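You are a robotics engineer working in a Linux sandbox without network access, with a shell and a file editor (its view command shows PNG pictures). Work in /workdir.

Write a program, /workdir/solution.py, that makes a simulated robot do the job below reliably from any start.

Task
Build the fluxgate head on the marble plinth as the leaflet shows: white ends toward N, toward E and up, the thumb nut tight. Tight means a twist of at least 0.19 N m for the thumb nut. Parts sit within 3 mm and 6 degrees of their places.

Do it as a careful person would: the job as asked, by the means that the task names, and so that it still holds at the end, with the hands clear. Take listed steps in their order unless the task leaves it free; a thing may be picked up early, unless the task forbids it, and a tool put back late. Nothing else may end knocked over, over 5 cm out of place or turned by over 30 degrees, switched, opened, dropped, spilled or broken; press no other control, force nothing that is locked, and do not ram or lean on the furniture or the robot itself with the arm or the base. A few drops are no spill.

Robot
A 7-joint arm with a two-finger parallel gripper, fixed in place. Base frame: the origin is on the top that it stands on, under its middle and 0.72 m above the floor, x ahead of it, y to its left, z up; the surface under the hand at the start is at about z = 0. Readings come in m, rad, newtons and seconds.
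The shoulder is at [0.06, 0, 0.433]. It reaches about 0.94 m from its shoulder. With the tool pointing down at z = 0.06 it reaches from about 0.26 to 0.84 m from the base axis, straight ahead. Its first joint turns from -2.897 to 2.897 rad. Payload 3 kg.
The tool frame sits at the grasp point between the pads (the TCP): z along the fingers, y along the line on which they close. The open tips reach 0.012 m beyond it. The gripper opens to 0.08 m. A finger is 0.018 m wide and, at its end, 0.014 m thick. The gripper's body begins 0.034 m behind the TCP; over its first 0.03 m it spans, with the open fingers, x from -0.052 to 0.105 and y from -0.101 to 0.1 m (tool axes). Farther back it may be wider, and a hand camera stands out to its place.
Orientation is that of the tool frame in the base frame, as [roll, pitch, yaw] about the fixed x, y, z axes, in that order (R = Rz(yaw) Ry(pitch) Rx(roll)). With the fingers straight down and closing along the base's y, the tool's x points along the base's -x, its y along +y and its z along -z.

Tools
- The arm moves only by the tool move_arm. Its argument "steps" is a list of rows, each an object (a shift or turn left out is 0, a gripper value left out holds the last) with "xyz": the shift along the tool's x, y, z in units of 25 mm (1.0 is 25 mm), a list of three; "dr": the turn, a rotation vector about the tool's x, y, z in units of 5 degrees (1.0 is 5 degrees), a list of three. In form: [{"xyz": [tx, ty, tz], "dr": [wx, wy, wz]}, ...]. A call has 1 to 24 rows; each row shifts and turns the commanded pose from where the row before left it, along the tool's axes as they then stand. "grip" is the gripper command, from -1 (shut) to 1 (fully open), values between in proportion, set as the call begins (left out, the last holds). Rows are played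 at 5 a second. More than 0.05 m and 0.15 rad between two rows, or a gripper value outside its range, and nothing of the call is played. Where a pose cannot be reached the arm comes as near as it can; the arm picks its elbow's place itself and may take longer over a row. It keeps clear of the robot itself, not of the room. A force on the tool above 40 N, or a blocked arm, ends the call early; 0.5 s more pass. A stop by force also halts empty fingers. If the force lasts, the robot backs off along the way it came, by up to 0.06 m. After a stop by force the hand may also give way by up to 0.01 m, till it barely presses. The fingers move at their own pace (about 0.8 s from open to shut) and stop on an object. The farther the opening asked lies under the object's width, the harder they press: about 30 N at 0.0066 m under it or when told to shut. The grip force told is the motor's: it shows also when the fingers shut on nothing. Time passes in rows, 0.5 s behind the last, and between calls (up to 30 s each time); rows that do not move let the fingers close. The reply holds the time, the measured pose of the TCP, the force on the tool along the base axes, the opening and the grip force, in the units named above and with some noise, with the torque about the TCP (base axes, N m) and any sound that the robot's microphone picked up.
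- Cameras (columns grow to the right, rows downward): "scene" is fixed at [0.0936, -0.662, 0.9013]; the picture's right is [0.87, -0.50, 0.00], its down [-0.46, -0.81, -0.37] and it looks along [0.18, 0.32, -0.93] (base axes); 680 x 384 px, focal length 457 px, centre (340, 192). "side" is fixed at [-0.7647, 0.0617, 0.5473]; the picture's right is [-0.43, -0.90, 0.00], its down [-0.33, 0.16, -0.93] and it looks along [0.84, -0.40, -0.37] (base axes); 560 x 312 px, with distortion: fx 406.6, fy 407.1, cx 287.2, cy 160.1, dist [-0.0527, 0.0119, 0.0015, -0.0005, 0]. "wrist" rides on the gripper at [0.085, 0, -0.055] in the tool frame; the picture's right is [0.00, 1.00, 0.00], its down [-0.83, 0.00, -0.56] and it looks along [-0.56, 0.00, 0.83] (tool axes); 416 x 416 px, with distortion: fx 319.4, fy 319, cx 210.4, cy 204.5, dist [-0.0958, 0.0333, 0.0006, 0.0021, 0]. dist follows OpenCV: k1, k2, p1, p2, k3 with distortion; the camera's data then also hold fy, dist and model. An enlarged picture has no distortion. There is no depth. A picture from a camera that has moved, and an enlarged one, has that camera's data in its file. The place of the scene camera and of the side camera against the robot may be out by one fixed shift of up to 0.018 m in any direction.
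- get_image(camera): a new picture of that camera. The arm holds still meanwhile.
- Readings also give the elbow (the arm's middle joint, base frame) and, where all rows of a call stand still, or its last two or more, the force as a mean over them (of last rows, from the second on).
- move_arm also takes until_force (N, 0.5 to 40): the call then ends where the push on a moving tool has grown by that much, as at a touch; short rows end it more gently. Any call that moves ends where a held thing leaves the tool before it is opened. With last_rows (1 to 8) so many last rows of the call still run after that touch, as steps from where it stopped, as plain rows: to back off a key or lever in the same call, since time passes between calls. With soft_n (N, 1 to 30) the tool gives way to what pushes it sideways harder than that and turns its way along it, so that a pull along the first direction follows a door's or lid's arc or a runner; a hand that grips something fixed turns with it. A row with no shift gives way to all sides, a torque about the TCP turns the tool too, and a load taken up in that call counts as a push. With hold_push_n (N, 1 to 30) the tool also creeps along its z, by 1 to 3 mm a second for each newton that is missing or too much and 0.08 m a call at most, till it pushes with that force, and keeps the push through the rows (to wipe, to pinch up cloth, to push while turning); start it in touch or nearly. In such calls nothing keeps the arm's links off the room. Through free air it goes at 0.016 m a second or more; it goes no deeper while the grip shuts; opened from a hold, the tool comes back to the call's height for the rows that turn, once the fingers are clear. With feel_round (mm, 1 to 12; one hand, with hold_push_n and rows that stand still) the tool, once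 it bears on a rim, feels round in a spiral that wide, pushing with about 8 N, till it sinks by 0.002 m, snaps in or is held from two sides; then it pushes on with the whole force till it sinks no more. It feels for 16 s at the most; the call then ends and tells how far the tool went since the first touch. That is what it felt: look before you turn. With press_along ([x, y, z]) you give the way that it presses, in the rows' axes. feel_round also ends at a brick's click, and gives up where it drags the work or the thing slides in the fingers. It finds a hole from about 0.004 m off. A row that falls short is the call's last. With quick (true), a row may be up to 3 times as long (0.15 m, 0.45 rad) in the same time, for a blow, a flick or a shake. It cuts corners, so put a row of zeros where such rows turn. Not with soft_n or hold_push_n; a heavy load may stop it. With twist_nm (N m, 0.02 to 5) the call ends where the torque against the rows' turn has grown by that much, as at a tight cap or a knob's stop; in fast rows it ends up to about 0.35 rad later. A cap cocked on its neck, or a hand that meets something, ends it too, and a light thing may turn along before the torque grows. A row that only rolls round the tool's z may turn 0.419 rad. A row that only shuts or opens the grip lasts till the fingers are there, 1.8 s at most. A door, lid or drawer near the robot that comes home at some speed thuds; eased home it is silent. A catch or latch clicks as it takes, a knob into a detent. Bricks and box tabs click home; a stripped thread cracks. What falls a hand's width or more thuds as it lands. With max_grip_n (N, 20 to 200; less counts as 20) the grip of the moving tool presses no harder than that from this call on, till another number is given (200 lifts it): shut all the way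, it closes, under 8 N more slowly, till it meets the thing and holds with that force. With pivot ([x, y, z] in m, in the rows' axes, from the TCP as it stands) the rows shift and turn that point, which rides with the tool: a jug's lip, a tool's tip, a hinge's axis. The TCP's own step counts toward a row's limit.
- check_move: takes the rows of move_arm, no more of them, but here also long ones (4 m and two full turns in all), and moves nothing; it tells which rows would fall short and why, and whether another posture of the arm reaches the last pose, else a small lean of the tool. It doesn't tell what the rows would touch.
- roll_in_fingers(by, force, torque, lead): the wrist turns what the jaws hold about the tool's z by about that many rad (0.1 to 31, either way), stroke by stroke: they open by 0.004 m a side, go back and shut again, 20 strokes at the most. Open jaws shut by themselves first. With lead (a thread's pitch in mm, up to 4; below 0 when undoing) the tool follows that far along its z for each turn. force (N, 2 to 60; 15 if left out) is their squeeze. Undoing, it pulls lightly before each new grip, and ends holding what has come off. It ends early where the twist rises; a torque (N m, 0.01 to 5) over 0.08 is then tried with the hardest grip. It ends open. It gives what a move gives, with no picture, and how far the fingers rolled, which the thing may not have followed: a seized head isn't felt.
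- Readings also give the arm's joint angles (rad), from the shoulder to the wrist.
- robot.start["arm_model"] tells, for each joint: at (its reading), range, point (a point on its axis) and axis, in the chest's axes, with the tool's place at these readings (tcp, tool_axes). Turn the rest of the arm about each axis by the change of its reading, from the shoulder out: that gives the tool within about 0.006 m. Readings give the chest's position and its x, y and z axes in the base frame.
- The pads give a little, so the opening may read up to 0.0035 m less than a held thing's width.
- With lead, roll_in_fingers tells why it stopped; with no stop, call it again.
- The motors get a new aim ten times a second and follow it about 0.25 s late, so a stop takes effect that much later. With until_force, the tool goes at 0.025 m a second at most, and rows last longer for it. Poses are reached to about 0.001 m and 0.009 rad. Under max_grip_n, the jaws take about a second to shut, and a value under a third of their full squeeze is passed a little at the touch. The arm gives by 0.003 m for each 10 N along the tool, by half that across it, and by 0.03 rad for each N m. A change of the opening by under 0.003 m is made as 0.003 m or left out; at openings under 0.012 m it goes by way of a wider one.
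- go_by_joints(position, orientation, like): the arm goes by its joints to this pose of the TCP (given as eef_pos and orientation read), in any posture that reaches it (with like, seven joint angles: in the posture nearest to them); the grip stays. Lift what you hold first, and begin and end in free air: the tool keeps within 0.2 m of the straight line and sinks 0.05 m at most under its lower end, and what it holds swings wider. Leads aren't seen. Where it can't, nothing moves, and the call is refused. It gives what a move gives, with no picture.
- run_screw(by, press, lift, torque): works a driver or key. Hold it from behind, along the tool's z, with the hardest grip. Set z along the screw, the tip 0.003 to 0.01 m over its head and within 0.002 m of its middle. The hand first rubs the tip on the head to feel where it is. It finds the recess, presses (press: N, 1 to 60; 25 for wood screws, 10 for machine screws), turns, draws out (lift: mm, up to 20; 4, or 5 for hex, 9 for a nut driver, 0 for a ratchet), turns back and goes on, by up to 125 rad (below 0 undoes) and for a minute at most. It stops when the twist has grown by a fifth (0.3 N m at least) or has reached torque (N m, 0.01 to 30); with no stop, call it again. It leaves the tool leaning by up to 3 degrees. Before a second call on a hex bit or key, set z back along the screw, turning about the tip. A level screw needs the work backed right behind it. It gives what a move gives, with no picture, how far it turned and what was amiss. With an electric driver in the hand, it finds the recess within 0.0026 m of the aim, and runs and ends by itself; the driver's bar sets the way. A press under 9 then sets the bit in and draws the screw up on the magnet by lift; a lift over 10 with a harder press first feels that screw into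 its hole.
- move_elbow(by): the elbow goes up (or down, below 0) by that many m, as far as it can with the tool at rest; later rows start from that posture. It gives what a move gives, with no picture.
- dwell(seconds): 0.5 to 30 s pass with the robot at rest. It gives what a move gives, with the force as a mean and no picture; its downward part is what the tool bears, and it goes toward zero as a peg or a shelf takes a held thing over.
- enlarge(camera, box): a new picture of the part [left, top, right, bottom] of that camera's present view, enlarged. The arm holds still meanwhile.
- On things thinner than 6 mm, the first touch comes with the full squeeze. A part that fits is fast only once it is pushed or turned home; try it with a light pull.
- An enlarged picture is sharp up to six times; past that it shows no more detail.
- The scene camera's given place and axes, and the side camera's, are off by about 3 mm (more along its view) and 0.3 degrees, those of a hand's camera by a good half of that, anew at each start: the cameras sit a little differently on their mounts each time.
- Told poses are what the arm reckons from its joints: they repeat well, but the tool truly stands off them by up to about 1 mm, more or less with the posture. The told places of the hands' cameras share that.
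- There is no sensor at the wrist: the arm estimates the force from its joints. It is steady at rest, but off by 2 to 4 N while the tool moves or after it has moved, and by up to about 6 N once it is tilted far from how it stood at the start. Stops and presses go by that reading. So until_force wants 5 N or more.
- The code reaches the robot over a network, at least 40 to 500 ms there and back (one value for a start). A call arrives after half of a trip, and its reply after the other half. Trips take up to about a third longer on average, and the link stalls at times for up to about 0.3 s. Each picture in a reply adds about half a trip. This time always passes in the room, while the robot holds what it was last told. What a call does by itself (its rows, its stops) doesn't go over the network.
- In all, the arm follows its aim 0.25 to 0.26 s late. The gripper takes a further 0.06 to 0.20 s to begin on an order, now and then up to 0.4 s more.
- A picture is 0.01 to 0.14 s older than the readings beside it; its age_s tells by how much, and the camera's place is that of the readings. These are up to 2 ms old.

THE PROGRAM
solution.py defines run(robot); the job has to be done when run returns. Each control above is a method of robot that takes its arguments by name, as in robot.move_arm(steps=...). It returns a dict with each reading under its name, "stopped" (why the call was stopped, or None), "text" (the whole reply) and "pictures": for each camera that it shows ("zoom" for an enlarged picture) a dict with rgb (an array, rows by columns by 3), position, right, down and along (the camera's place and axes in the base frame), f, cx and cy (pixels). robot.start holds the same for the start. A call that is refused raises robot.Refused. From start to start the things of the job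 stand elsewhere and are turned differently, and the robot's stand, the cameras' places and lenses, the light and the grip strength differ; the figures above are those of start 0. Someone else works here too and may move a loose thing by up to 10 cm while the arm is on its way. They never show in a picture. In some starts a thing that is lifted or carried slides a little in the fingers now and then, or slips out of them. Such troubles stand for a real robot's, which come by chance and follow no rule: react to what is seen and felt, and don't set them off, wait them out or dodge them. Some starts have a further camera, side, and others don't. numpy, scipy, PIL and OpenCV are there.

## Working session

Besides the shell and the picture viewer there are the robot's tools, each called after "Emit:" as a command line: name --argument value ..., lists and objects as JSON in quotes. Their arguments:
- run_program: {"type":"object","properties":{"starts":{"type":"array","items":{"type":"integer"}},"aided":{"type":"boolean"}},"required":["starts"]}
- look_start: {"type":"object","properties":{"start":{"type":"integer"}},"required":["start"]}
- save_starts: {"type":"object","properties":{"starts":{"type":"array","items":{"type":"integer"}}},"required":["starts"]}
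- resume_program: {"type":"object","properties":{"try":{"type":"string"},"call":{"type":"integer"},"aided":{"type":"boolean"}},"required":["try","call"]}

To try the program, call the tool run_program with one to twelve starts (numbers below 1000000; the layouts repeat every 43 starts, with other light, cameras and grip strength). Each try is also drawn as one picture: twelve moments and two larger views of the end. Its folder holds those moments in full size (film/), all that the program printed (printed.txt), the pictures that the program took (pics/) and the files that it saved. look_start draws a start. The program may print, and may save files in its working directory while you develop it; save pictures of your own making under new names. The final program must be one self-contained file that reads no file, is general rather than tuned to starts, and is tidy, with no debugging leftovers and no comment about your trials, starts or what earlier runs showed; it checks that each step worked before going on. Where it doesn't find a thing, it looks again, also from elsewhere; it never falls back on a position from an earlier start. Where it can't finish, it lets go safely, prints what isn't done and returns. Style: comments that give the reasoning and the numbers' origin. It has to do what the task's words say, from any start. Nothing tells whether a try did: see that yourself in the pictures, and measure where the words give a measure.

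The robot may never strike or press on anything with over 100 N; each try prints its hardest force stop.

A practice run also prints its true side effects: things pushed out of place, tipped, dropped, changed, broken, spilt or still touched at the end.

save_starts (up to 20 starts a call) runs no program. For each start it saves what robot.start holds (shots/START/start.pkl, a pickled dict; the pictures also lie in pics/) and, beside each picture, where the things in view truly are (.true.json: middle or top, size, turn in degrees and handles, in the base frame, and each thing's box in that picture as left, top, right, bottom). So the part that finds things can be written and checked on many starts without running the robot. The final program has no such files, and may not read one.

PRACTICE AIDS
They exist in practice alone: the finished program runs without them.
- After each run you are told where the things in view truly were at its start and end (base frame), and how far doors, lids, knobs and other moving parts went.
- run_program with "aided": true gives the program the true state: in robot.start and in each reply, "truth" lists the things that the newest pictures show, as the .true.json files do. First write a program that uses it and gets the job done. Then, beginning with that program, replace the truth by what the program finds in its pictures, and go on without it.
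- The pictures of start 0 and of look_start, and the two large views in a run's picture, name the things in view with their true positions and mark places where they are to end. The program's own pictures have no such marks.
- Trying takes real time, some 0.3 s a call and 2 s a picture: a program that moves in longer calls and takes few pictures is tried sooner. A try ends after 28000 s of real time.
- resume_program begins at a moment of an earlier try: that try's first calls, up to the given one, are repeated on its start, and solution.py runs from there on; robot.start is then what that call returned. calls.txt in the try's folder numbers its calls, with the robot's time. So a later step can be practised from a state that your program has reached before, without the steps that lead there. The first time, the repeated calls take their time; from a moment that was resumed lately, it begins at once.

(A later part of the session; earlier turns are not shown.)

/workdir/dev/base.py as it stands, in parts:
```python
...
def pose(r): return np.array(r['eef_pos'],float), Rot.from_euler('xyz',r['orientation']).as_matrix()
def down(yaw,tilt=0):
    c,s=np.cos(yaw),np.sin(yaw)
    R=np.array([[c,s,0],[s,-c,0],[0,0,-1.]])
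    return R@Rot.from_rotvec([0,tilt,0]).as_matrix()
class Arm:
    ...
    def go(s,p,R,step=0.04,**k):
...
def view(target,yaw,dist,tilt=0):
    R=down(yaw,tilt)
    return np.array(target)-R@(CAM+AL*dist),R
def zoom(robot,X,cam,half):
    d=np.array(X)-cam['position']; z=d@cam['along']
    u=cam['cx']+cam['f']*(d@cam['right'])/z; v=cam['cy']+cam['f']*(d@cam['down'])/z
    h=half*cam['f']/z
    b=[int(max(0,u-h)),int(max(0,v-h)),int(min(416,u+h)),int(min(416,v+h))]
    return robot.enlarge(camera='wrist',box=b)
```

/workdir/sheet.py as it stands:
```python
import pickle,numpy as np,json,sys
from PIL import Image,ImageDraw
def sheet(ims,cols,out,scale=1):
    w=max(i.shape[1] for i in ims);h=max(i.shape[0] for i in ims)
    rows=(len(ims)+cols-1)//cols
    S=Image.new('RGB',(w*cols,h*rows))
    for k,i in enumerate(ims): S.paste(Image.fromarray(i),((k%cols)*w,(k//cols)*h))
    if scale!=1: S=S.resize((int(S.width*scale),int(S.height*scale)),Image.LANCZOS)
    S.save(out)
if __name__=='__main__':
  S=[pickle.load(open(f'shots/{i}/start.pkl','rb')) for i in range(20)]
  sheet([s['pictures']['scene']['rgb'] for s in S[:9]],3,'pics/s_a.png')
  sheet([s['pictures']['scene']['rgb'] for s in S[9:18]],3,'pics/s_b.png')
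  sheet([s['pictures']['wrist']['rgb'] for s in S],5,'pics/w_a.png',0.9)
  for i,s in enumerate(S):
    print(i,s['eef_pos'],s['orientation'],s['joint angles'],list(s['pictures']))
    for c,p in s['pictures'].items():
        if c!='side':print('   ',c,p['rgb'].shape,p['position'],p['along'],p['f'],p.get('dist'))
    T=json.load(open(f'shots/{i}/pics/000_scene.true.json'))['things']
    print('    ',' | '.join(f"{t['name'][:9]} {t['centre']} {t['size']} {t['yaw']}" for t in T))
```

```bash
cd /workdir; cat dev/base.py > solution.py; cat >> solution.py <<'E'
def run(robot):
    a=Arm(robot)
    T=robot.start['truth']
    for t in T: print(t)
    log=[]
    def shot(name,c,yaw,dist,tilt,boxes,settle=False):
        p,R=view(c,np.radians(yaw),dist,np.radians(tilt))
        r=a.go(p,R)
        for k in range(3 if settle else 1):
            a.last=robot.dwell(seconds=0.5); q,Q=pose(a.last)
            if settle: print('  dwell',((q-p)*1e3).round(1),np.degrees(Rot.from_matrix(Q@R.T).as_rotvec()).round(2),a.last['contact_force'])
        if settle:
            a.last=robot.move_arm(steps=[{}]); q,Q=pose(a.last)
            print('  zero ',((q-p)*1e3).round(1),np.degrees(Rot.from_matrix(Q@R.T).as_rotvec()).round(2),a.last['contact_force'])
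        g=robot.get_image(camera='wrist')['pictures']['wrist']
        zs=[zoom(robot,X,g,h)['pictures']['zoom'] for X,h in boxes]
        log.append((name,a.last['eef_pos'],a.last['orientation'],g,zs))
    c=np.array([0.284,-0.299,0.05]); y=np.radians(137)
    Rp=Rot.from_euler('z',y).as_matrix()
    P=lambda x,y,z: np.array([c[0],c[1],0])+Rp@np.array([x,y,z])
    boxes=[(P(.03,.03,.05),.05),(P(-.03,.03,.045),.045),(P(.03,-.03,.045),.045),(P(-.03,-.03,.06),.045)]
    a.go([0.2,-0.35,0.3],down(np.pi))
    for yaw,dist,tilt in [(137,0.24,0),(137,0.28,30),(47,0.24,0),(92,0.24,-15),(182,0.24,-15),(227,0.24,0),(290,0.24,0)]:
        shot('plinth',c,yaw,dist,tilt,boxes,yaw in(137,47))
    a.go([0.35,-0.35,0.25],down(np.radians(180)))
    b=np.array([0.382,-0.388,0.043])
    for yaw,tilt in [(200,0),(200,30),(110,-15)]:
        shot('blue',b,yaw,0.22,tilt,[(b,.05),(b+[0,0,.03],.022),(b-[0,0,.025],.03)])
    s=np.array([0.496,-0.26,0.019]); u=np.array([np.cos(np.radians(64)),np.sin(np.radians(64)),0])
    a.go([0.42,-0.33,0.25],down(np.radians(180)))
    for yaw,tilt in [(154,0),(154,-20),(230,10)]:
        shot('strap',s,yaw,0.22,tilt,[(s,.07),(s+u*.04,.03),(s-u*.04,.03)])
    n=np.array([0.301,-0.137,0.007])
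    a.go([0.36,-0.25,0.25],down(np.radians(220)))
    for yaw,tilt in [(240,0),(280,0)]:
        shot('nut',n,yaw,0.16,tilt,[(n,.02)])
    pickle.dump(log,open('views.pkl','wb'))
E
```

```text
(no output)
```

Emit:
run_program --starts '[4]'

```text
start 4: the program crashed; ended at 0 s after 0 calls; force stops 0; side effects: none; picture: runs/004_start4/film.png
truly, at the start (base frame, m): marble plinth middle [0.284, -0.299, 0.05], turned 137.0 degrees; fluxgate sensor middle [0.213, -0.122, 0.008], turned -168.0 degrees; fluxgate sensor middle [0.093, -0.215, 0.008], turned 101.0 degrees; fluxgate sensor middle [0.382, -0.388, 0.043], turned -75.0 degrees; clamp strap middle [0.496, -0.26, 0.019], turned 64.0 degrees; thumb nut middle [0.301, -0.137, 0.007], turned -94.0 degrees
truly, at the end (base frame, m): marble plinth middle [0.284, -0.299, 0.05], turned 137.0 degrees; fluxgate sensor middle [0.213, -0.122, 0.008], turned -168.0 degrees; fluxgate sensor middle [0.093, -0.215, 0.008], turned 101.0 degrees; fluxgate sensor middle [0.382, -0.388, 0.043], turned -75.0 degrees; clamp strap middle [0.496, -0.26, 0.019], turned 64.0 degrees; thumb nut middle [0.301, -0.137, 0.007], turned -94.0 degrees
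Traceback (most recent call last):
  File "solution.py", line 40, in run
    T=robot.start['truth']
      ~~~~~~~~~~~^^^^^^^^^
KeyError: 'truth'
```

Emit:
run_program --starts '[4]' --aided true

```text
start 4: the program ran to its end; ended at 74 s after 106 calls; force stops 0; side effects: none; picture: runs/005_start4/film.png
truly, at the start (base frame, m): marble plinth middle [0.284, -0.299, 0.05], turned 137.0 degrees; fluxgate sensor middle [0.213, -0.122, 0.008], turned -168.0 degrees; fluxgate sensor middle [0.093, -0.215, 0.008], turned 101.0 degrees; fluxgate sensor middle [0.382, -0.388, 0.043], turned -75.0 degrees; clamp strap middle [0.496, -0.26, 0.019], turned 64.0 degrees; thumb nut middle [0.301, -0.137, 0.007], turned -94.0 degrees
truly, at the end (base frame, m): marble plinth middle [0.284, -0.299, 0.05], turned 137.0 degrees; fluxgate sensor middle [0.213, -0.122, 0.008], turned -168.0 degrees; fluxgate sensor middle [0.093, -0.215, 0.008], turned 101.0 degrees; fluxgate sensor middle [0.382, -0.388, 0.043], turned -75.0 degrees; clamp strap middle [0.496, -0.26, 0.019], turned 64.0 degrees; thumb nut middle [0.301, -0.137, 0.007], turned -94.0 degrees; leaflet middle [0.475, -0.009, 0.133], turned -36.0 degrees; strap rest middle [0.495, -0.262, 0.007], turned 64.0 degrees; sensor block middle [0.383, -0.388, 0.01], turned -75.0 degrees
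0.5  0.4 -0.1] [-0.06 -0.07 -0.07] [-1.1, -1.9, -1.3]
  zero  [-0.5  0.4 -0.1] [-0.06 -0.07 -0.07] [-1.1, -1.8, -1.4]
go [ 0.281  -0.2136  0.1756] err [ 0.1  0.  -0.5] [-0.07  0.09 -0.06] None t 26.1 F [-0.3, -1.1, -0.9] w 0.08 [0.593, 0.187, -1.014, 3.051, 0.586, -0.145, 0.546]
go [ 0.1986 -0.302   0.1756] err [-0.3 -0.2  0.1] [0.19 0.28 0.15] None t 31.3 F [1.4, -0.4, -1.8] w 0.08 [-2.609, 0.232, 1.36, 2.955, 0.295, 0.073, -1.593]
go [ 0.2499 -0.3356  0.1934] err [ 0.1 -0.   0.2] [ 0.02 -0.14 -0.1 ] None t 34.7 F [-0.8, -1.3, 0.1] w 0.08 [-2.061, 0.127, 0.93, 2.761, -0.323, 0.318, -1.646]
go [ 0.3011 -0.346   0.1934] err [-0.   0.5  0.1] [0.04 0.23 0.39] None t 38.5 F [-1.7, 0.2, -0.5] w 0.08 [-2.08, 0.305, 1.005, 2.618, -0.649, 0.44, -2.423]
go [ 0.35 -0.35  0.25] err [-0.1  0.   1. ] [-0.09 -0.23 -0.15] None t 43.5 F [-1.7, -1.4, -2.3] w 0.08 [-1.765, 0.075, 0.871, 2.553, -0.108, 0.539, -0.801]
go [ 0.3456 -0.4013  0.1699] err [ 0.7 -0.  -0.1] [0.15 0.18 0.43] None t 44.6 F [-0.7, -0.2, -0.4] w 0.08 [-1.688, 0.459, 0.66, 2.374, -0.63, 0.482, -0.862]
go [ 0.4101 -0.3778  0.1723] err [-0.9  0.7  0.2] [-0.14 -0.15  0.02] None t 47.6 F [-0.6, -0.8, -0.7] w 0.08 [-1.213, 0.553, 0.527, 2.094, -0.86, 1.056, -0.435]
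go [ 0.358  -0.322   0.1555] err [ 0.1 -0.7  0.1] [-0.   -0.03  0.01] None t 52.5 F [0.2, -1.4, 0.5] w 0.08 [-0.988, 0.335, -0.007, 2.541, -1.365, 0.056, 1.587]
go [ 0.42 -0.33  0.25] err [0.5 0.2 0. ] [0.21 0.12 0.32] None t 56.4 F [-1.4, -0.3, -1.9] w 0.08 [-1.719, 0.237, 0.951, 2.424, -0.339, 0.609, -0.506]
go [ 0.4612 -0.243   0.1459] err [ 0.   0.  -0.8] [-0.29 -0.11 -0.39] None t 57.8 F [-0.5, -0.5, 0.4] w 0.08 [-1.218, 0.466, 0.564, 2.436, -0.705, 0.384, 0.424]
go [ 0.4243 -0.225   0.125 ] err [ 0.7 -0.1  0. ] [-0.13 -0.06  0.04] None t 61.1 F [-0.5, -1.6, 0.3] w 0.08 [-1.682, 0.695, 0.831, 2.485, -2.08, 0.34, 1.45]
go [ 0.4856 -0.2724  0.1507] err [-1.  -0.1  0.2] [ 0.01 -0.13 -0.1 ] None t 65.2 F [-1.0, -0.1, -1.4] w 0.08 [-1.499, 0.707, 0.913, 2.248, -1.143, 0.803, -0.607]
go [ 0.36 -0.25  0.25] err [0.7 0.  0.2] [-0.06  0.1   0.2 ] None t 68.1 F [0.7, -1.5, -0.2] w 0.08 [-2.534, 0.471, 1.714, 2.702, -0.799, 0.679, -0.829]
go [ 0.2985 -0.1413  0.0843] err [-0.3  0.6  0.2] [ 0.09 -0.08 -0.38] None t 69.8 F [0.0, -1.4, 0.8] w 0.08 [-1.67, 0.618, 0.698, 2.754, -1.838, 0.396, -0.251]
go [ 0.3019 -0.1419  0.0843] err [-0.5 -0.1  0.3] [ 0.12 -0.01  0.19] None t 72.8 F [-0.5, -0.5, -1.2] w 0.08 [-1.562, 0.578, 0.62, 2.74, -1.817, 0.333, -0.941]
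```

```bash
cd /workdir; grep -v "^{" runs/005_start4/printed.txt | head -22 | cut -c1-200
python3 -c "
import pickle,sheet
L=pickle.load(open('runs/005_start4/views.pkl','rb'))
ims=[]
for l in L[7:]: ims+=[z['rgb'] for z in l[4]]
sheet.sheet(ims,5,'pics/v.png',0.9)"
```

```text
go [ 0.2  -0.35  0.3 ] err [ 0.8  1.  -0.1] [-0.03  0.11 -0.09] None t 1.9 F [-1.4, -1.7, -1.1] w 0.08 [-1.447, -0.304, 0.281, 2.772, 0.133, 0.667, -1.281]
go [ 0.2474 -0.2649  0.1934] err [-0.6 -0.6  0.9] [0.01 0.15 0.11] None t 3.6 F [-0.1, -1.1, -1.4] w 0.08 [-1.461, -0.07, 0.546, 2.955, 0.141, 0.251, -0.305]
  dwell [-0.5 -0.7  0.9] [0.14 0.02 0.4 ] [0.1, -1.1, -1.4]
  dwell [-0.5 -0.7  0.9] [0.14 0.02 0.4 ] [0.0, -1.1, -1.3]
  dwell [-0.5 -0.7  0.9] [0.14 0.02 0.4 ] [0.1, -1.2, -1.3]
  zero  [-0.5 -0.7  0.9] [0.14 0.02 0.4 ] [0.1, -1.2, -1.3]
go [ 0.3026 -0.3164  0.2391] err [-0.6  0.1  0.5] [ 0.19 -0.06 -0.11] None t 9.6 F [0.5, -0.5, -0.7] w 0.08 [-1.506, 0.216, 0.616, 2.349, -0.197, 1.15, 0.012]
  dwell [0.3 0.1 0.4] [ 0.19 -0.06  0.01] [0.2, -0.6, -0.2]
  dwell [0.3 0.1 0.4] [ 0.19 -0.06  0.01] [0.2, -0.6, -0.1]
  dwell [0.3 0.1 0.4] [ 0.19 -0.06  0.01] [0.3, -0.6, -0.1]
  zero  [0.3 0.1 0.4] [ 0.19 -0.06  0.01] [0.2, -0.6, -0.2]
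go [ 0.3181 -0.2624  0.1934] err [-0.4  0.4 -0. ] [-0.22 -0.07 -0.3 ] None t 17.0 F [-1.2, -1.9, -1.4] w 0.08 [-1.333, 0.038, 0.522, 2.826, -0.073, 0.279, 1.587]
  dwell [-0.5  0.5 -0.1] [-0.06 -0.07 -0.07] [-1.1, -1.9, -1.3]
  dwell [-0.5  0.4 -0.1] [-0.06 -0.07 -0.07] [-1.0, -1.9, -1.3]
  dwell [-0.5  0.4 -0.1] [-0.06 -0.07 -0.07] [-1.1, -1.9, -1.3]
  zero  [-0.5  0.4 -0.1] [-0.06 -0.07 -0.07] [-1.1, -1.8, -1.4]
go [ 0.281  -0.2136  0.1756] err [ 0.1  0.  -0.5] [-0.07  0.09 -0.06] None t 26.1 F [-0.3, -1.1, -0.9] w 0.08 [0.593, 0.187, -1.014, 3.051, 0.586, -0.145, 0.546]
go [ 0.1986 -0.302   0.1756] err [-0.3 -0.2  0.1] [0.19 0.28 0.15] None t 31.3 F [1.4, -0.4, -1.8] w 0.08 [-2.609, 0.232, 1.36, 2.955, 0.295, 0.073, -1.593]
go [ 0.2499 -0.3356  0.1934] err [ 0.1 -0.   0.2] [ 0.02 -0.14 -0.1 ] None t 34.7 F [-0.8, -1.3, 0.1] w 0.08 [-2.061, 0.127, 0.93, 2.761, -0.323, 0.318, -1.646]
go [ 0.3011 -0.346   0.1934] err [-0.   0.5  0.1] [0.04 0.23 0.39] None t 38.5 F [-1.7, 0.2, -0.5] w 0.08 [-2.08, 0.305, 1.005, 2.618, -0.649, 0.44, -2.423]
go [ 0.35 -0.35  0.25] err [-0.1  0.   1. ] [-0.09 -0.23 -0.15] None t 43.5 F [-1.7, -1.4, -2.3] w 0.08 [-1.765, 0.075, 0.871, 2.553, -0.108, 0.539, -0.801]
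go [ 0.3456 -0.4013  0.1699] err [ 0.7 -0.  -0.1] [0.15 0.18 0.43] None t 44.6 F [-0.7, -0.2, -0.4] w 0.08 [-1.688, 0.459, 0.66, 2.374, -0.63, 0.482, -0.862]
```

View /workdir/pics/v.png

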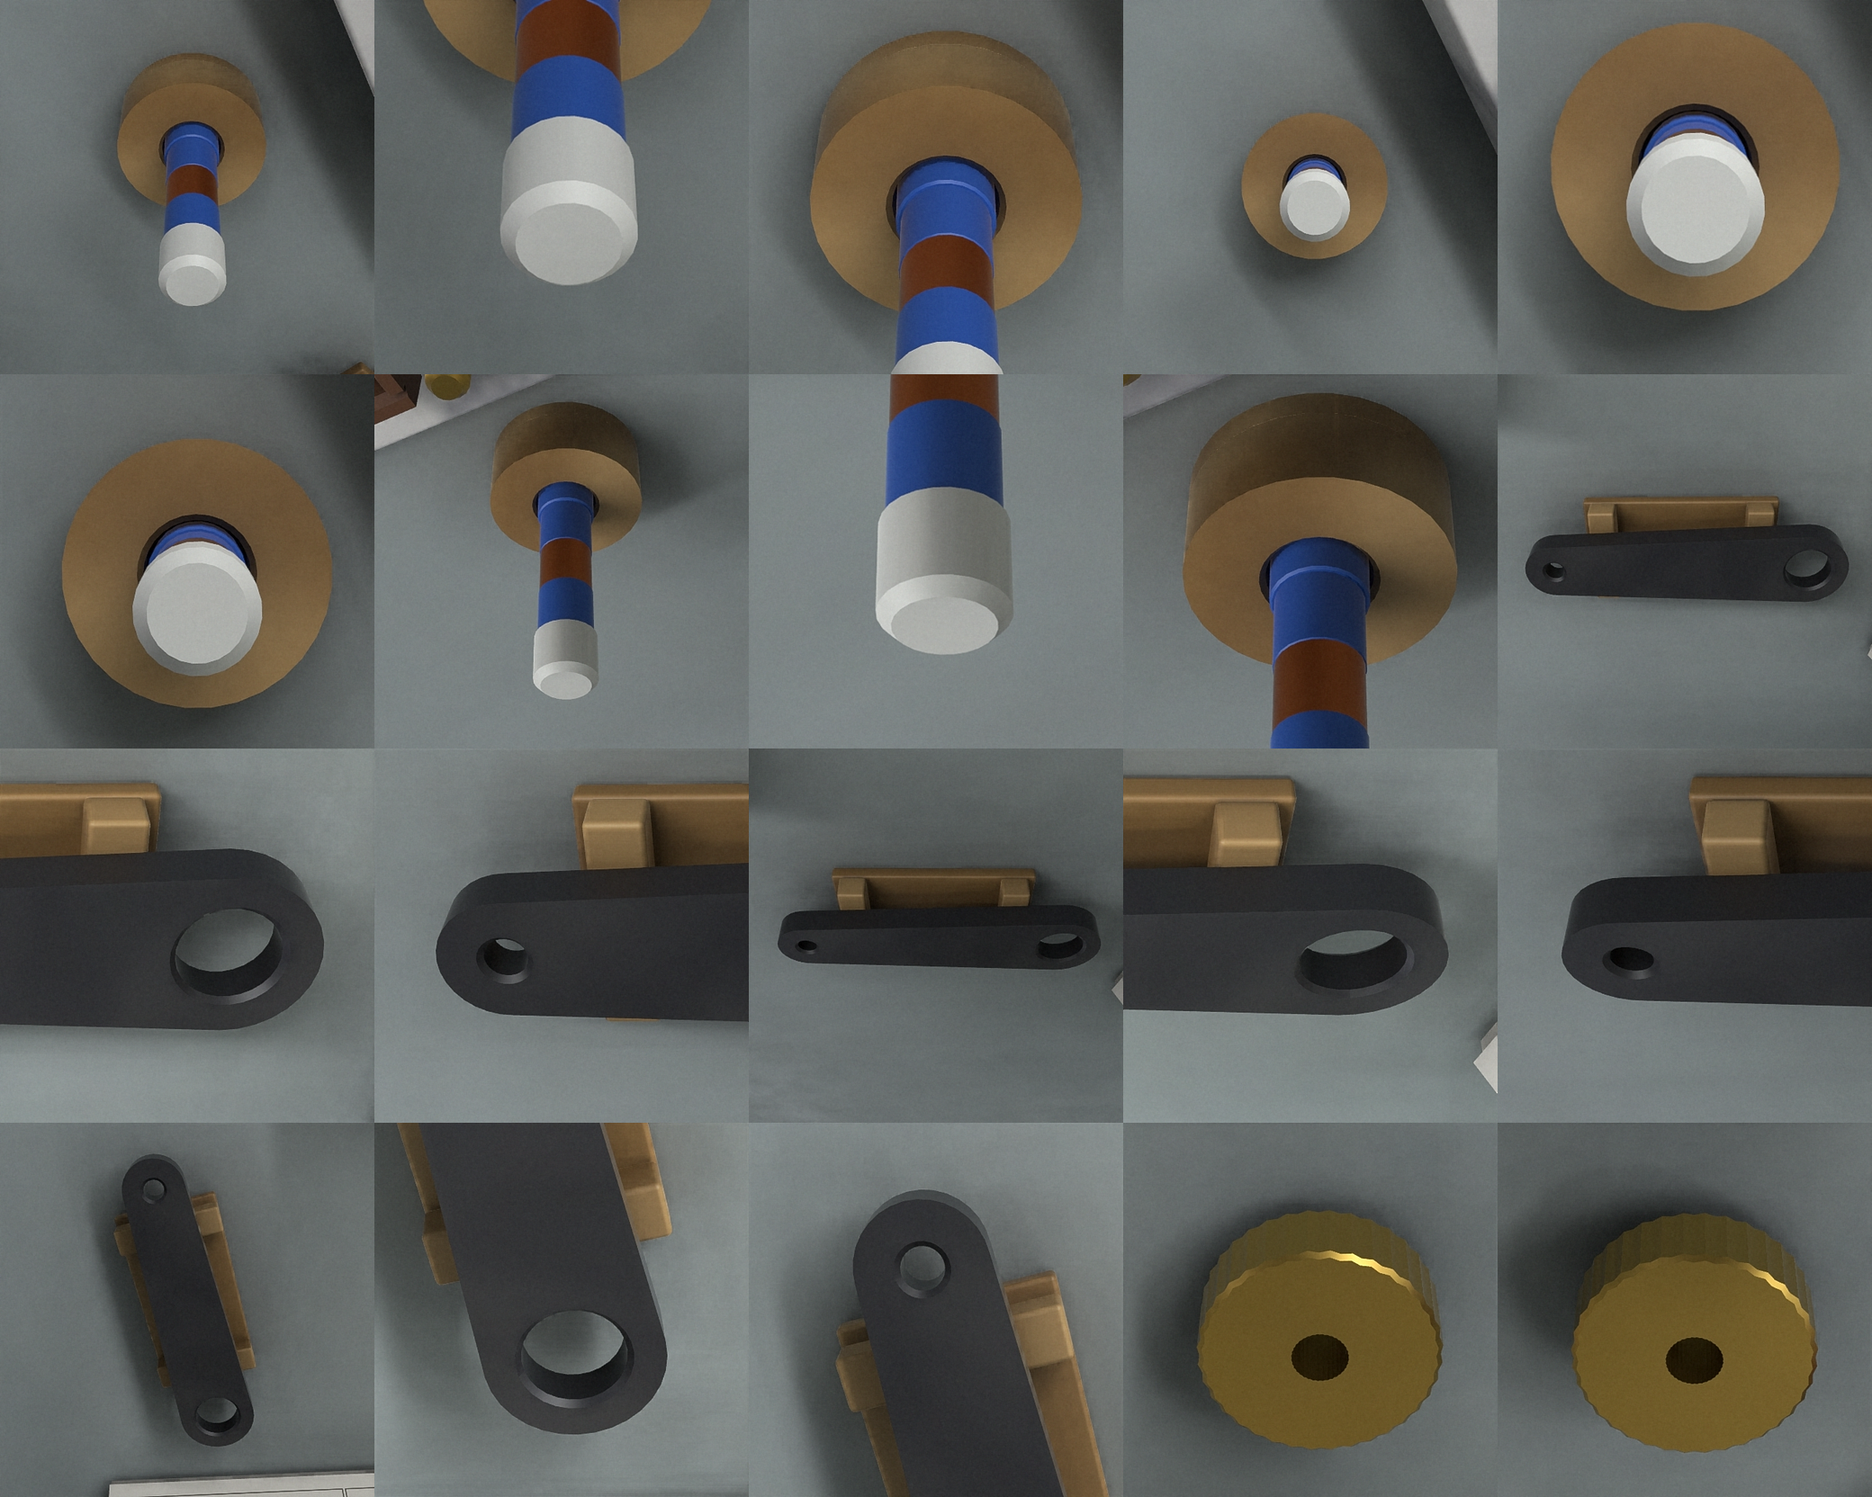

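```bash
cd /workdir; cat > dev/vis0.py <<'E'
import numpy as np, cv2
from scipy.spatial import ConvexHull
from scipy.spatial.transform import Rotation as Rot
from scipy.optimize import least_squares
PAINT={'table':(1,1,1),'marble':(1.3,1.22,1.22),'white':(1.6,1.5,1.5),'red':(1.3,.3,.28),'green':(.3,.8,.45),'blue':(.3,.55,1.25),
 'copper':(.9,.4,.15),'brown':(.55,.35,.28),'brass':(1.05,.8,.28),'wood':(1.15,.8,.45),'black':(.38,.36,.38),'dark':(.15,.12,.1),'finger':(.3,.3,.3)}
NAMES=list(PAINT); COL=np.array([PAINT[k] for k in NAMES])
def frame(p=(0,0,0),w=(0,0,0)):
    T=np.eye(4);T[:3,:3]=Rot.from_rotvec(w).as_matrix();T[:3,3]=p;return T
def apply(T,X): return X@T[:3,:3].T+T[:3,3]
inv=np.linalg.inv
class Solid:
    def __init__(s,V,paint,lazy=False):
        s.V=V=np.asarray(V,float)*1e-3; s.paint=NAMES.index(paint)
        if lazy:return
        h=ConvexHull(V); eq=h.equations
        s.planes=eq[np.unique(eq.round(6),axis=0,return_index=True)[1]]
        E=[]
        for i,(tri,nb) in enumerate(zip(h.simplices,h.neighbors)):
            for k,j in enumerate(nb):
                if j>i and eq[i,:3]@eq[j,:3]<0.99999: E.append((tri[k-1],tri[k-2],i,j))
        E=np.array(E); s.ends=E[:,:2]; s.n1=eq[E[:,2],:3]; s.n2=eq[E[:,3],:3]
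        s.c=V.mean(0); s.r=np.linalg.norm(V-s.c,axis=1).max()
    def span(s,o,D):
        tin=np.full(len(D),np.inf); tout=np.full(len(D),-np.inf); nin=np.zeros((len(D),3)); nout=nin.copy()
        v=s.c-o; m=np.nonzero(v@v-(D@v)**2<s.r**2)[0]
        if len(m):
            den=D[m]@s.planes[:,:3].T; den[np.abs(den)<1e-12]=1e-12
            t=-(s.planes[:,:3]@o+s.planes[:,3])/den
            a=np.where(den<0,t,-np.inf); b=np.where(den>0,t,np.inf)
            ia=a.argmax(1); ib=b.argmin(1); a=a.max(1); b=b.min(1); k=(a<b)&(a>0)
            tin[m[k]]=a[k]; tout[m[k]]=b[k]; nin[m[k]]=s.planes[ia[k],:3]; nout[m[k]]=-s.planes[ib[k],:3]
        return tin,tout,nin,nout
def box(x0,x1,y0,y1,z0,z1): return np.array([(x,y,z) for x in(x0,x1) for y in(y0,y1) for z in(z0,z1)],float)
def lathe(x,y,*prof,n=40):
    a=np.arange(n)*2*np.pi/n
    return np.vstack([np.c_[x+r*np.cos(a),y+r*np.sin(a),np.full(n,z)] for r,z in prof])
def turn(V,deg): return V@Rot.from_euler('z',deg,degrees=True).as_matrix().T
def cast(scene,o,D):
    depth=np.full(len(D),np.inf); paint=np.zeros(len(D),int); N=np.zeros((len(D),3))
    for (solids,holes),T in scene:
        Ti=inv(T); oo=apply(Ti,o); DD=D@Ti[:3,:3].T
        H=[h.span(oo,DD) for h in holes]
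        for s in solids:
            t,t1,n,_=s.span(oo,DD); p=np.full(len(D),s.paint)
            for h,(a,b,_,nb) in zip(holes,H):
                k=(t>=a-1e-7)&(t<b); t=np.where(k,b,t); p[k]=h.paint; n[k]=nb[k]
            k=(t<t1)&(t<depth); depth[k]=t[k]; paint[k]=p[k]; N[k]=n[k]@T[:3,:3].T
    return depth,paint,N
class View:
    def __init__(s,p):
        s.rgb=p['rgb']; s.img=cv2.GaussianBlur(p['rgb'].astype(np.float32),(0,0),0.8)
        R=np.c_[p['right'],p['down'],p['along']]
        s.T0=frame(p['position'],Rot.from_matrix(R).as_rotvec()); s.T=s.T0
        s.f=np.array([p['f'],p.get('fy',p['f'])]); s.c=np.array([p['cx'],p['cy']])-0.5
    def project(s,X,T=None):
        Y=apply(inv(s.T if T is None else T),X); return Y[...,:2]/Y[...,2:]*s.f+s.c
    def rays(s,uv):
        D=np.c_[(uv-s.c)/s.f,np.ones(len(uv))]@s.T[:3,:3].T
        return D/np.linalg.norm(D,axis=1)[:,None]
    def at(s,uv):
        m=uv.reshape(-1,uv.shape[-2],2).astype(np.float32)
        return cv2.remap(s.img,m[...,0],m[...,1],cv2.INTER_LINEAR,borderMode=cv2.BORDER_REPLICATE).reshape(uv.shape[:-1]+(3,))
def outline(v,model,T,others=(),shade=False,gap=5,side=1.5):
    o=v.T[:3,3]; oo=apply(inv(T),o); X=[];Tn=[];ID=[]
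    for si,s in enumerate(model[0]+model[1]):
        A,B=s.V[s.ends[:,0]],s.V[s.ends[:,1]]
        f1=((oo-A)*s.n1).sum(1)>0; f2=((oo-A)*s.n2).sum(1)>0
        k=(f1!=f2)|((s.n1*s.n2).sum(1)<0.9)
        a=v.project(apply(T,A[k])); b=v.project(apply(T,B[k])); L=np.linalg.norm(b-a,axis=1)
        cum=np.r_[0,np.cumsum(np.minimum(L,2000))]; at=np.arange(gap/2,cum[-1],gap); e=np.searchsorted(cum,at)-1
        t=(at-cum[e])/(cum[e+1]-cum[e])
        X.append(A[k][e]+t[:,None]*(B-A)[k][e]); Tn.append(((b-a)/np.maximum(L,1e-9)[:,None])[e]); ID.append(np.c_[np.full(len(e),si),s.ends[k][e],t])
    X=np.vstack(X);Tn=np.vstack(Tn);ID=np.vstack(ID); W=apply(T,X); uv=v.project(W)
    h,w=v.img.shape[:2]; k=(uv>4).all(1)&(uv<[w-5,h-5]).all(1)
    X,Tn,ID,W,uv=X[k],Tn[k],ID[k],W[k],uv[k]; n=np.c_[-Tn[:,1],Tn[:,0]]
    sc=[(model,T)]+list(others); dist=np.linalg.norm(W-o,axis=1)
    d,p,N=cast(sc,o,v.rays(np.vstack([uv-n*.1,uv+n*.1,uv-n*side,uv+n*side])))
    d=d.reshape(4,-1);p=p.reshape(4,-1);N=N.reshape(4,-1,3)
    k=(np.abs(np.minimum(d[0],d[1])-dist)<4e-4)&(p[0]==p[2])&(p[1]==p[3])
    k&=(p[0]!=p[1])|(shade&((N[0]*N[1]).sum(1)<0.8))
    return X[k],uv[k],n[k],p[0][k],p[1][k],ID[k]
def match(v,uv,n,pa,pb,reach):
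    s=np.arange(-reach-1,reach+1.01,1.0); t=np.c_[n[:,1],-n[:,0]]
    P=sum(v.at(uv[:,None]+s[None,:,None]*n[:,None]+k*t[:,None]) for k in(-1.5,0,1.5))/3
    d=COL[pb]-COL[pa]; d=d-0.7*d.mean(1,keepdims=True); same=pa==pb; d[same]=1; d/=np.linalg.norm(d,axis=1)[:,None]
    G=((P[:,2:]-P[:,:-2])*d[:,None]).sum(2)/2; G[same]=np.abs(G[same]); s=s[1:-1]
    i=np.clip((G*(1-0.3*(s/reach)**2)).argmax(1),1,len(s)-2); r=np.arange(len(i))
    a,b,c=G[r,i-1],G[r,i],G[r,i+1]; ok=(b>=a)&(b>=c)&(b>1.0)
    off=s[i]+0.5*(a-c)/np.minimum(a-2*b+c,-1e-6)
    return np.where(ok,off,0),np.where(ok,np.minimum(b/5,1),0)
def draw(v,uv,n=None,off=None,w=None,k=2):
    im=cv2.resize(v.rgb,None,fx=k,fy=k,interpolation=cv2.INTER_CUBIC)
    for i,p in enumerate(uv):
        c=(0,255,255) if w is None or (w[i]>0 and abs(off[i])<1.5) else (255,0,255)
        cv2.circle(im,tuple(np.round((p+.5)*k-.5).astype(int).tolist()),1,c,-1)
    return im
E
cat > dev/meas.py <<'E'
import sys,pickle; sys.path[:0]=['dev','.']
from vis0 import *
import sheet
def fitdims(build,D,views,T0,free,sched,groups,shade=True,cal=None,calfree=True,others=(),zfree=True,tiltfree=False):
    D=dict(D); x=np.r_[[D[k] for k in free],np.zeros(12+3*(max(groups)+1))]; nf=len(free)
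    def un(x):
        d=dict(D); d.update(zip(free,x[:nf])); y=x[nf:]
        T=T0@frame(y[:3]*1e-3,y[3:6]*1e-2); C=(np.eye(4) if cal is None else cal)@frame(y[6:9]*1e-3,y[9:12]*1e-2)
        return d,T,[frame(y[12+3*g:15+3*g]*1e-3)@v.T0@C for v,g in zip(views,groups)],C
    sig=np.r_[np.full(nf,3.),20,20,1 if zfree else .01,[10 if tiltfree else .01]*2,20,[2 if calfree else .01]*3,[.3 if calfree else .001]*3,np.full(len(x)-nf-12,.2)]; x0=x.copy()
    for reach,sh in sched:
        d,T,Ts,C=un(x); M=build(d,False); obs=[];ims=[]
        for v,Tv in zip(views,Ts):
            v.T=Tv; X,uv,n,pa,pb,ID=outline(v,M,T,others,shade=sh and shade)
            rr=max(3,int(reach*v.f[0]/np.linalg.norm(Tv[:3,3]-T[:3,3])*1e-3))
            off,w=match(v,uv,n,pa,pb,rr); obs.append((ID,uv+off[:,None]*n,n,w,rr)); ims.append(draw(v,uv,n,off,w))
        def res(x,rob=True):
            d,T,Ts,C=un(x); M=build(d,True); S=M[0]+M[1]; base=np.r_[0,np.cumsum([len(s.V) for s in S])]; V=np.vstack([s.V for s in S]); out=[]
            for v,Tv,(ID,m,n,w,rr) in zip(views,Ts,obs):
                b=base[ID[:,0].astype(int)]; X=V[b+ID[:,1].astype(int)]*(1-ID[:,3:])+V[b+ID[:,2].astype(int)]*ID[:,3:]
                e=((v.project(apply(T,X),Tv)-m)*n).sum(1); c=rr/4
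                out.append(np.sign(e)*c*np.sqrt(np.log1p((e/c)**2))*w*.5 if rob else e[w>0])
            return np.concatenate(out+[(x-x0)/sig]) if rob else np.concatenate(out)
        r=least_squares(res,x,max_nfev=12); x=r.x
        print('reach',reach,'med',np.median(np.abs(res(x,False))).round(3),len(r.fun))
    d,T,Ts,C=un(x); sd=np.sqrt(np.diag(inv(r.jac.T@r.jac)))
    print(' '.join(f'{k}={d[k]:.2f}({s:.2f})' for k,s in zip(free,sd)))
    print('pose',(T[:3,3]*1e3).round(2),Rot.from_matrix(T[:3,:3]).as_euler('xyz',degrees=True).round(2),'cal',x[nf+6:nf+9].round(2),np.degrees(x[nf+9:nf+12]*1e-2).round(3))
    print('shifts',x[nf+12:].reshape(-1,3).round(2).tolist())
    return d,T,C,ims
def plinth(d,lazy):
    S=[(box(-d['h'],d['h'],-d['h'],d['h'],4,d['top']),'marble')]
    for a,fl,wt in((0,d['fE'],d['wE']),(180,d['fE'],d['wE']),(90,d['fN'],d['wN']),(270,d['fN'],d['wN'])):
        for b in (box(d['c0'],d['c1'],-d['wo'],d['wo'],d['top'],fl),box(d['c0'],d['c1'],d['wi'],d['wo'],fl,wt),box(d['c0'],d['c1'],-d['wo'],-d['wi'],fl,wt),box(d['ce'],d['c1'],-d['wo'],d['wo'],fl,wt)):
            S.append((turn(b,a),'brown'))
    S.append((lathe(d['sx'],d['sy'],(d['sr'],d['top']),(d['sr'],d['sz']-.5),(d['sr']-.5,d['sz'])),'brown'))
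    S.append((lathe(d['px'],d['py'],(d['pr'],d['top']),(d['pr'],d['pz']-.5),(d['pr']-.5,d['pz'])),'brass'))
    S.append((lathe(d['px'],d['py'],(d['tr'],d['pz']),(d['tr'],d['tz']-1),(d['tr']-1,d['tz'])),'brass'))
    l=d['l']
    for x,y,c in((0,d['ln'],'red'),(d['le'],0,'green'),(d['lz'],d['lz'],'blue')):
        S.append((box(x-l,x+l,y-l,y+l,d['top']-1,d['top']+d['lt']),c))
    H=[(lathe(d['sx'],d['sy'],(d['hr'],40),(d['hr'],d['sz'])),'dark')]
    return [Solid(V,p,lazy) for V,p in S],[Solid(V,p,lazy) for V,p in H]
DP=dict(h=78,top=28,fE=50,wE=58,fN=33,wN=41,c0=33,c1=52,ce=49,wo=12.5,wi=9,sx=33,sy=33,sr=13,sz=70,px=-33,py=-33,pr=7,pz=76,tr=3,tz=99,l=9,ln=66,le=66,lz=61,lt=.2,hr=8.5)
if __name__=='__main__':
    L=pickle.load(open('runs/005_start4/views.pkl','rb'))
    views=[];groups=[]
    for g,l in enumerate(L[:7]):
        for z in l[4]: views.append(View(z));groups.append(g)
    T0=frame((.284,-.299,0),(0,0,np.radians(137)))
    d,T,C,ims=fitdims(plinth,DP,views,T0,[k for k in DP if k not in('lt',)],[(5,0),(5,0),(4,0),(3,0),(2,0),(1.5,1),(1,1),(.7,1),(.7,1)],groups)
    pickle.dump((d,T,C),open('dev/pl.pkl','wb'))
    sheet.sheet([ims[i] for i in (0,3,4,13,14,19)],3,'pics/v.png',0.75)
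E
time python3 dev/meas.py
```

```text
Traceback (most recent call last):
  File "/workdir/dev/meas.py", line 51, in <module>
    d,T,C,ims=fitdims(plinth,DP,views,T0,[k for k in DP if k not in('lt',)],[(5,0),(5,0),(4,0),(3,0),(2,0),(1.5,1),(1,1),(.7,1),(.7,1)],groups)
              ~~~~~~~^^^^^^^^^^^^^^^^^^^^^^^^^^^^^^^^^^^^^^^^^^^^^^^^^^^^^^^^^^^^^^^^^^^^^^^^^^^^^^^^^^^^^^^^^^^^^^^^^^^^^^^^^^^^^^^^^^^^^^^^^^
  File "/workdir/dev/meas.py", line 14, in fitdims
    v.T=Tv; X,uv,n,pa,pb,ID=outline(v,M,T,others,shade=sh and shade)
                            ~~~~~~~^^^^^^^^^^^^^^^^^^^^^^^^^^^^^^^^^
  File "/workdir/dev/vis0.py", line 81, in outline
    k&=(p[0]!=p[1])|(shade&((N[0]*N[1]).sum(1)<0.8))
numpy._core._exceptions._UFuncOutputCastingError: Cannot cast ufunc 'bitwise_and' output from dtype('int64') to dtype('bool') with casting rule 'same_kind'

real	0m0.889s
user	0m0.804s
sys	0m0.209s
```

View /workdir/pics/v.png

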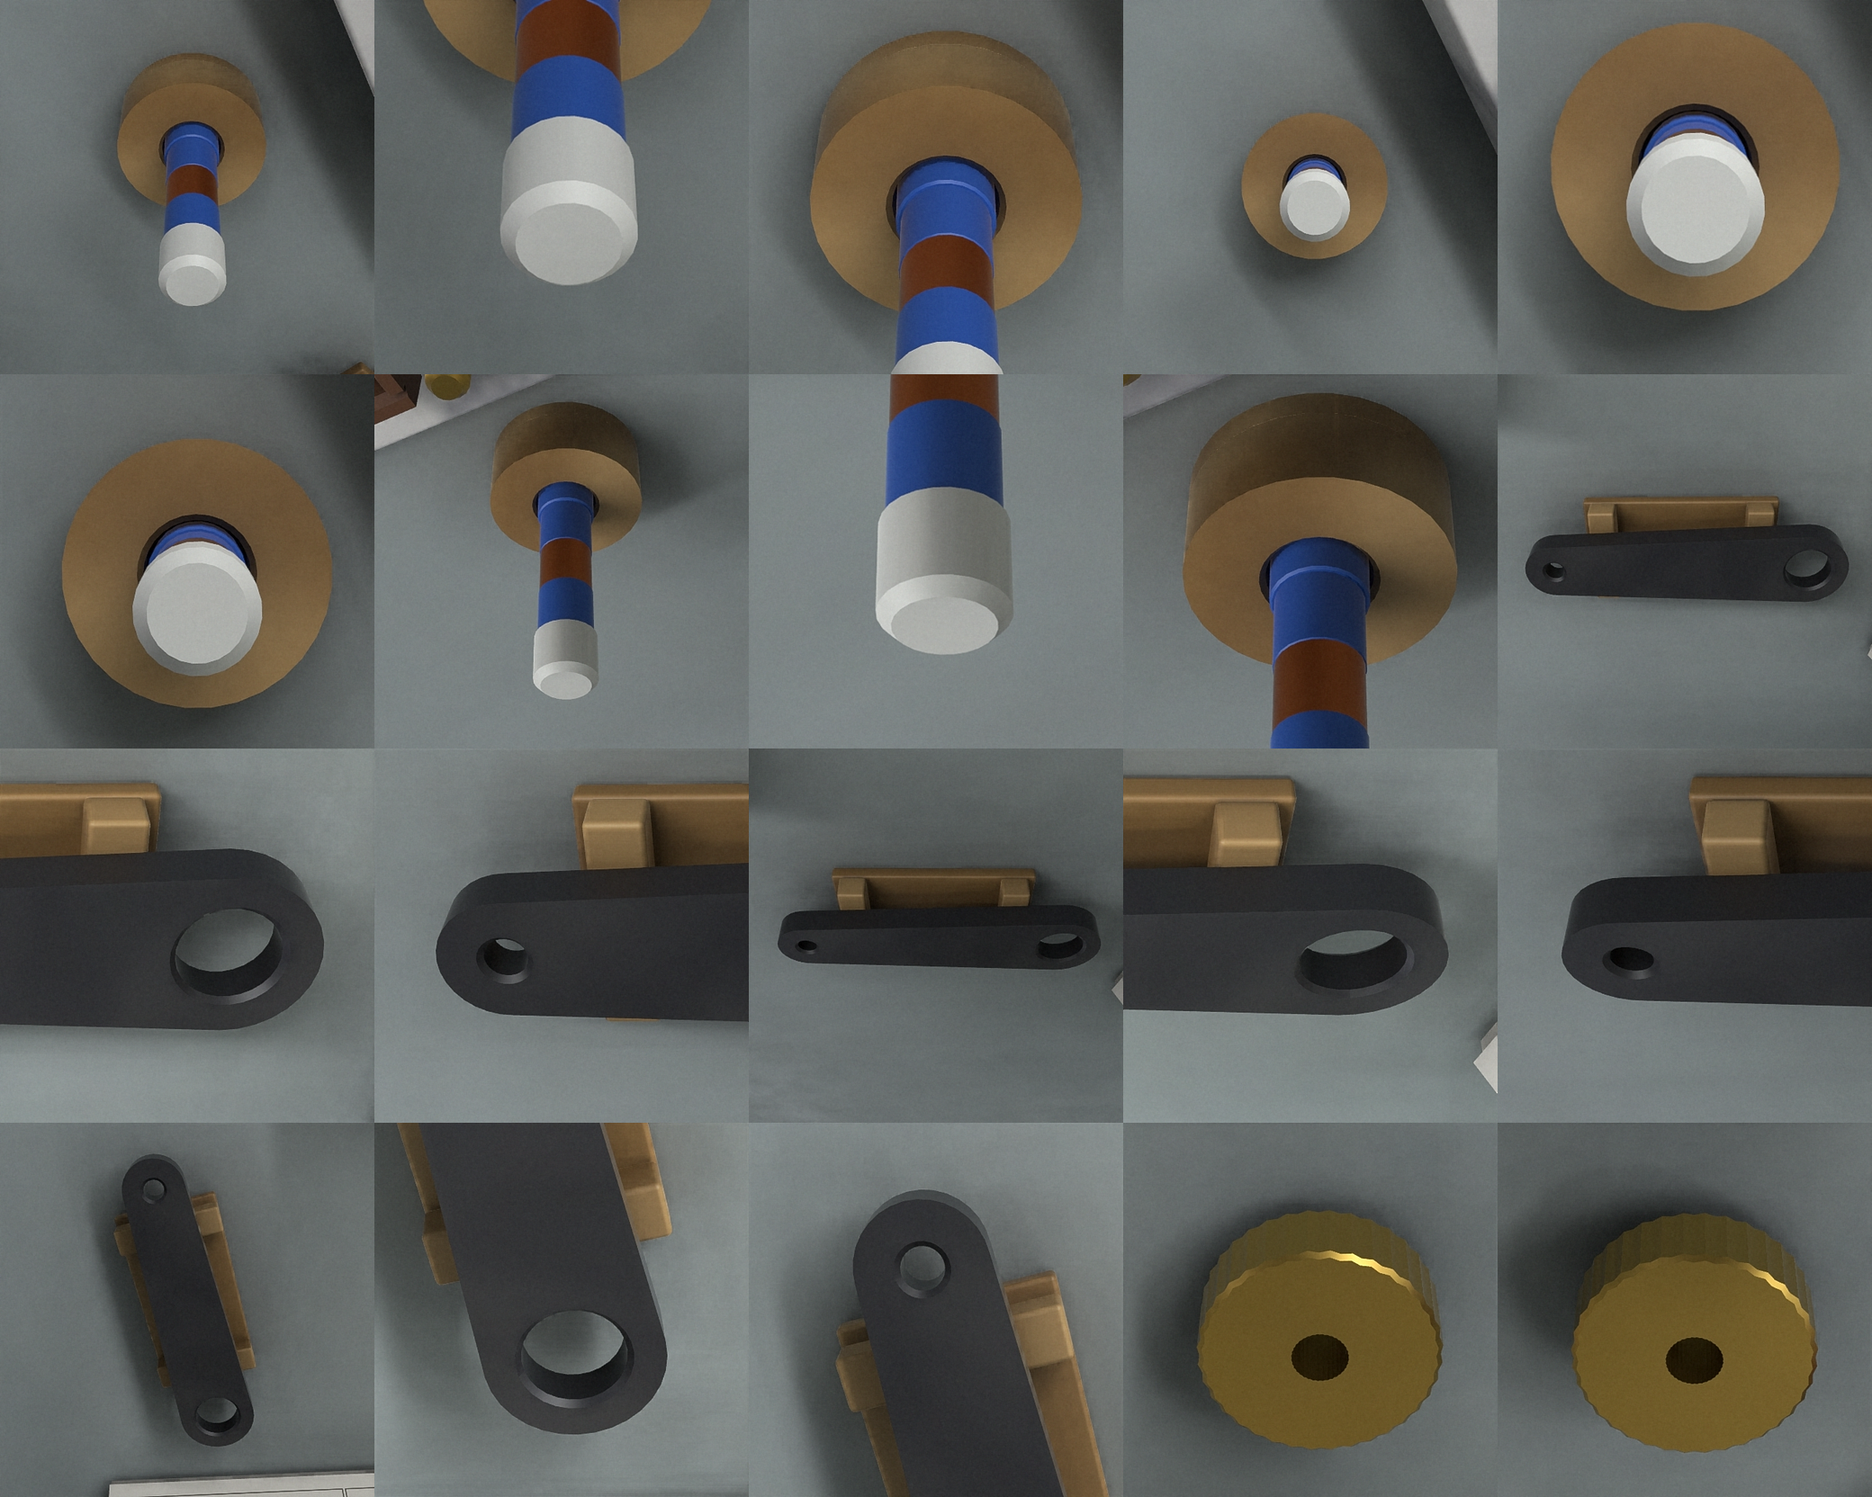

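```bash
cd /workdir; sed -i 's/|(shade&((N/|(bool(shade)\&((N/' dev/vis0.py; time python3 dev/meas.py
```

```text
reach 5 med 3.637 10393
reach 5 med 2.652 10683
reach 4 med 1.069 10760
reach 3 med 0.49 10605
reach 2 med 0.398 10781
reach 1.5 med 0.497 18118
reach 1 med 0.389 18029
reach 0.7 med 0.348 18003
reach 0.7 med 0.336 17974
h=78.15(0.35) top=33.95(0.24) fE=34.57(0.50) wE=64.19(0.33) fN=38.21(0.25) wN=47.01(0.27) c0=34.49(0.15) c1=53.05(0.24) ce=48.41(0.22) wo=12.55(0.06) wi=8.17(0.04) sx=34.43(0.16) sy=34.46(0.16) sr=13.19(0.06) sz=69.78(0.35) px=-34.44(0.16) py=-34.42(0.16) pr=7.02(0.04) pz=71.43(0.36) tr=2.92(0.04) tz=93.43(0.45) l=9.06(0.05) ln=66.78(0.30) le=67.71(0.31) lz=60.73(0.28) hr=8.42(0.05)
pose [ 283.9  -299.08    5.84] [ -0.    -0.   136.79] cal [ 0.36 -1.72 -4.31] [-0.103 -0.214 -0.23 ]
shifts [[0.09, -0.09, -0.08], [-0.04, -0.34, -0.05], [0.05, 0.14, 0.14], [0.36, 0.28, 0.11], [-0.33, -0.1, -0.0], [0.16, -0.07, -0.24], [-0.29, 0.17, -0.11]]
real	0m31.376s
user	0m54.068s
sys	0m0.432s
```

```bash
cd /workdir; python3 - <<'E'
import re
s=open('dev/meas.py').read()
s=s.replace("d['h'],4,d['top'])","d['h'],d['bot'],d['top'])")
s=re.sub(r"DP=dict\(.*\)","DP=dict(h=78,bot=9,top=40,fE=61,wE=70,fN=44,wN=53,c0=34.3,c1=52.5,ce=48.4,wo=12.5,wi=8.3,sx=34,sy=34,sr=13,sz=75.5,px=-34,py=-34,pr=7,pz=77,tr=3,tz=99,l=9,ln=66.5,le=67.5,lz=60.5,lt=.2,hr=8.5)",s)
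s=s.replace("[(5,0),(5,0),(4,0),(3,0),(2,0),(1.5,1),(1,1),(.7,1),(.7,1)],groups)","[(5,0),(4,0),(3,0),(2,0),(1.5,1),(1,1),(.7,1),(.5,1)],groups,zfree=False)").replace("not in('lt',)","not in('lt','tz')").replace("(0,3,4,13,14,19)],3,'pics/v.png',0.75","(0,3,4,14)],2,'pics/v.png',0.9")
open('dev/meas.py','w').write(s)
E
time python3 dev/meas.py
```

```text
reach 5 med 0.526 10346
reach 4 med 0.501 10492
reach 3 med 0.467 10467
reach 2 med 0.382 10456
reach 1.5 med 0.486 17659
reach 1 med 0.378 17546
reach 0.7 med 0.334 17480
reach 0.5 med 0.332 17461
h=77.28(0.34) bot=11.27(0.43) top=40.26(0.26) fE=61.42(0.18) wE=70.17(0.15) fN=44.46(0.25) wN=53.20(0.21) c0=34.11(0.15) c1=52.43(0.23) ce=48.16(0.21) wo=12.40(0.06) wi=8.12(0.04) sx=34.02(0.15) sy=34.04(0.15) sr=13.02(0.06) sz=75.69(0.13) px=-34.04(0.15) py=-34.00(0.15) pr=6.93(0.04) pz=77.30(0.13) tr=2.89(0.04) l=9.93(0.05) ln=66.95(0.30) le=65.98(0.29) lz=59.96(0.27) hr=8.31(0.04)
pose [ 283.91 -299.08    0.  ] [ -0.     0.   136.85] cal [ 0.22 -1.54 -1.63] [-0.118 -0.178 -0.281]
shifts [[0.06, -0.05, 0.0], [-0.2, -0.21, -0.19], [0.08, 0.14, 0.19], [0.38, 0.17, 0.14], [-0.19, -0.11, -0.0], [0.14, -0.11, -0.17], [-0.28, 0.16, -0.09]]
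real	0m29.452s
user	0m49.233s
sys	0m0.521s
```

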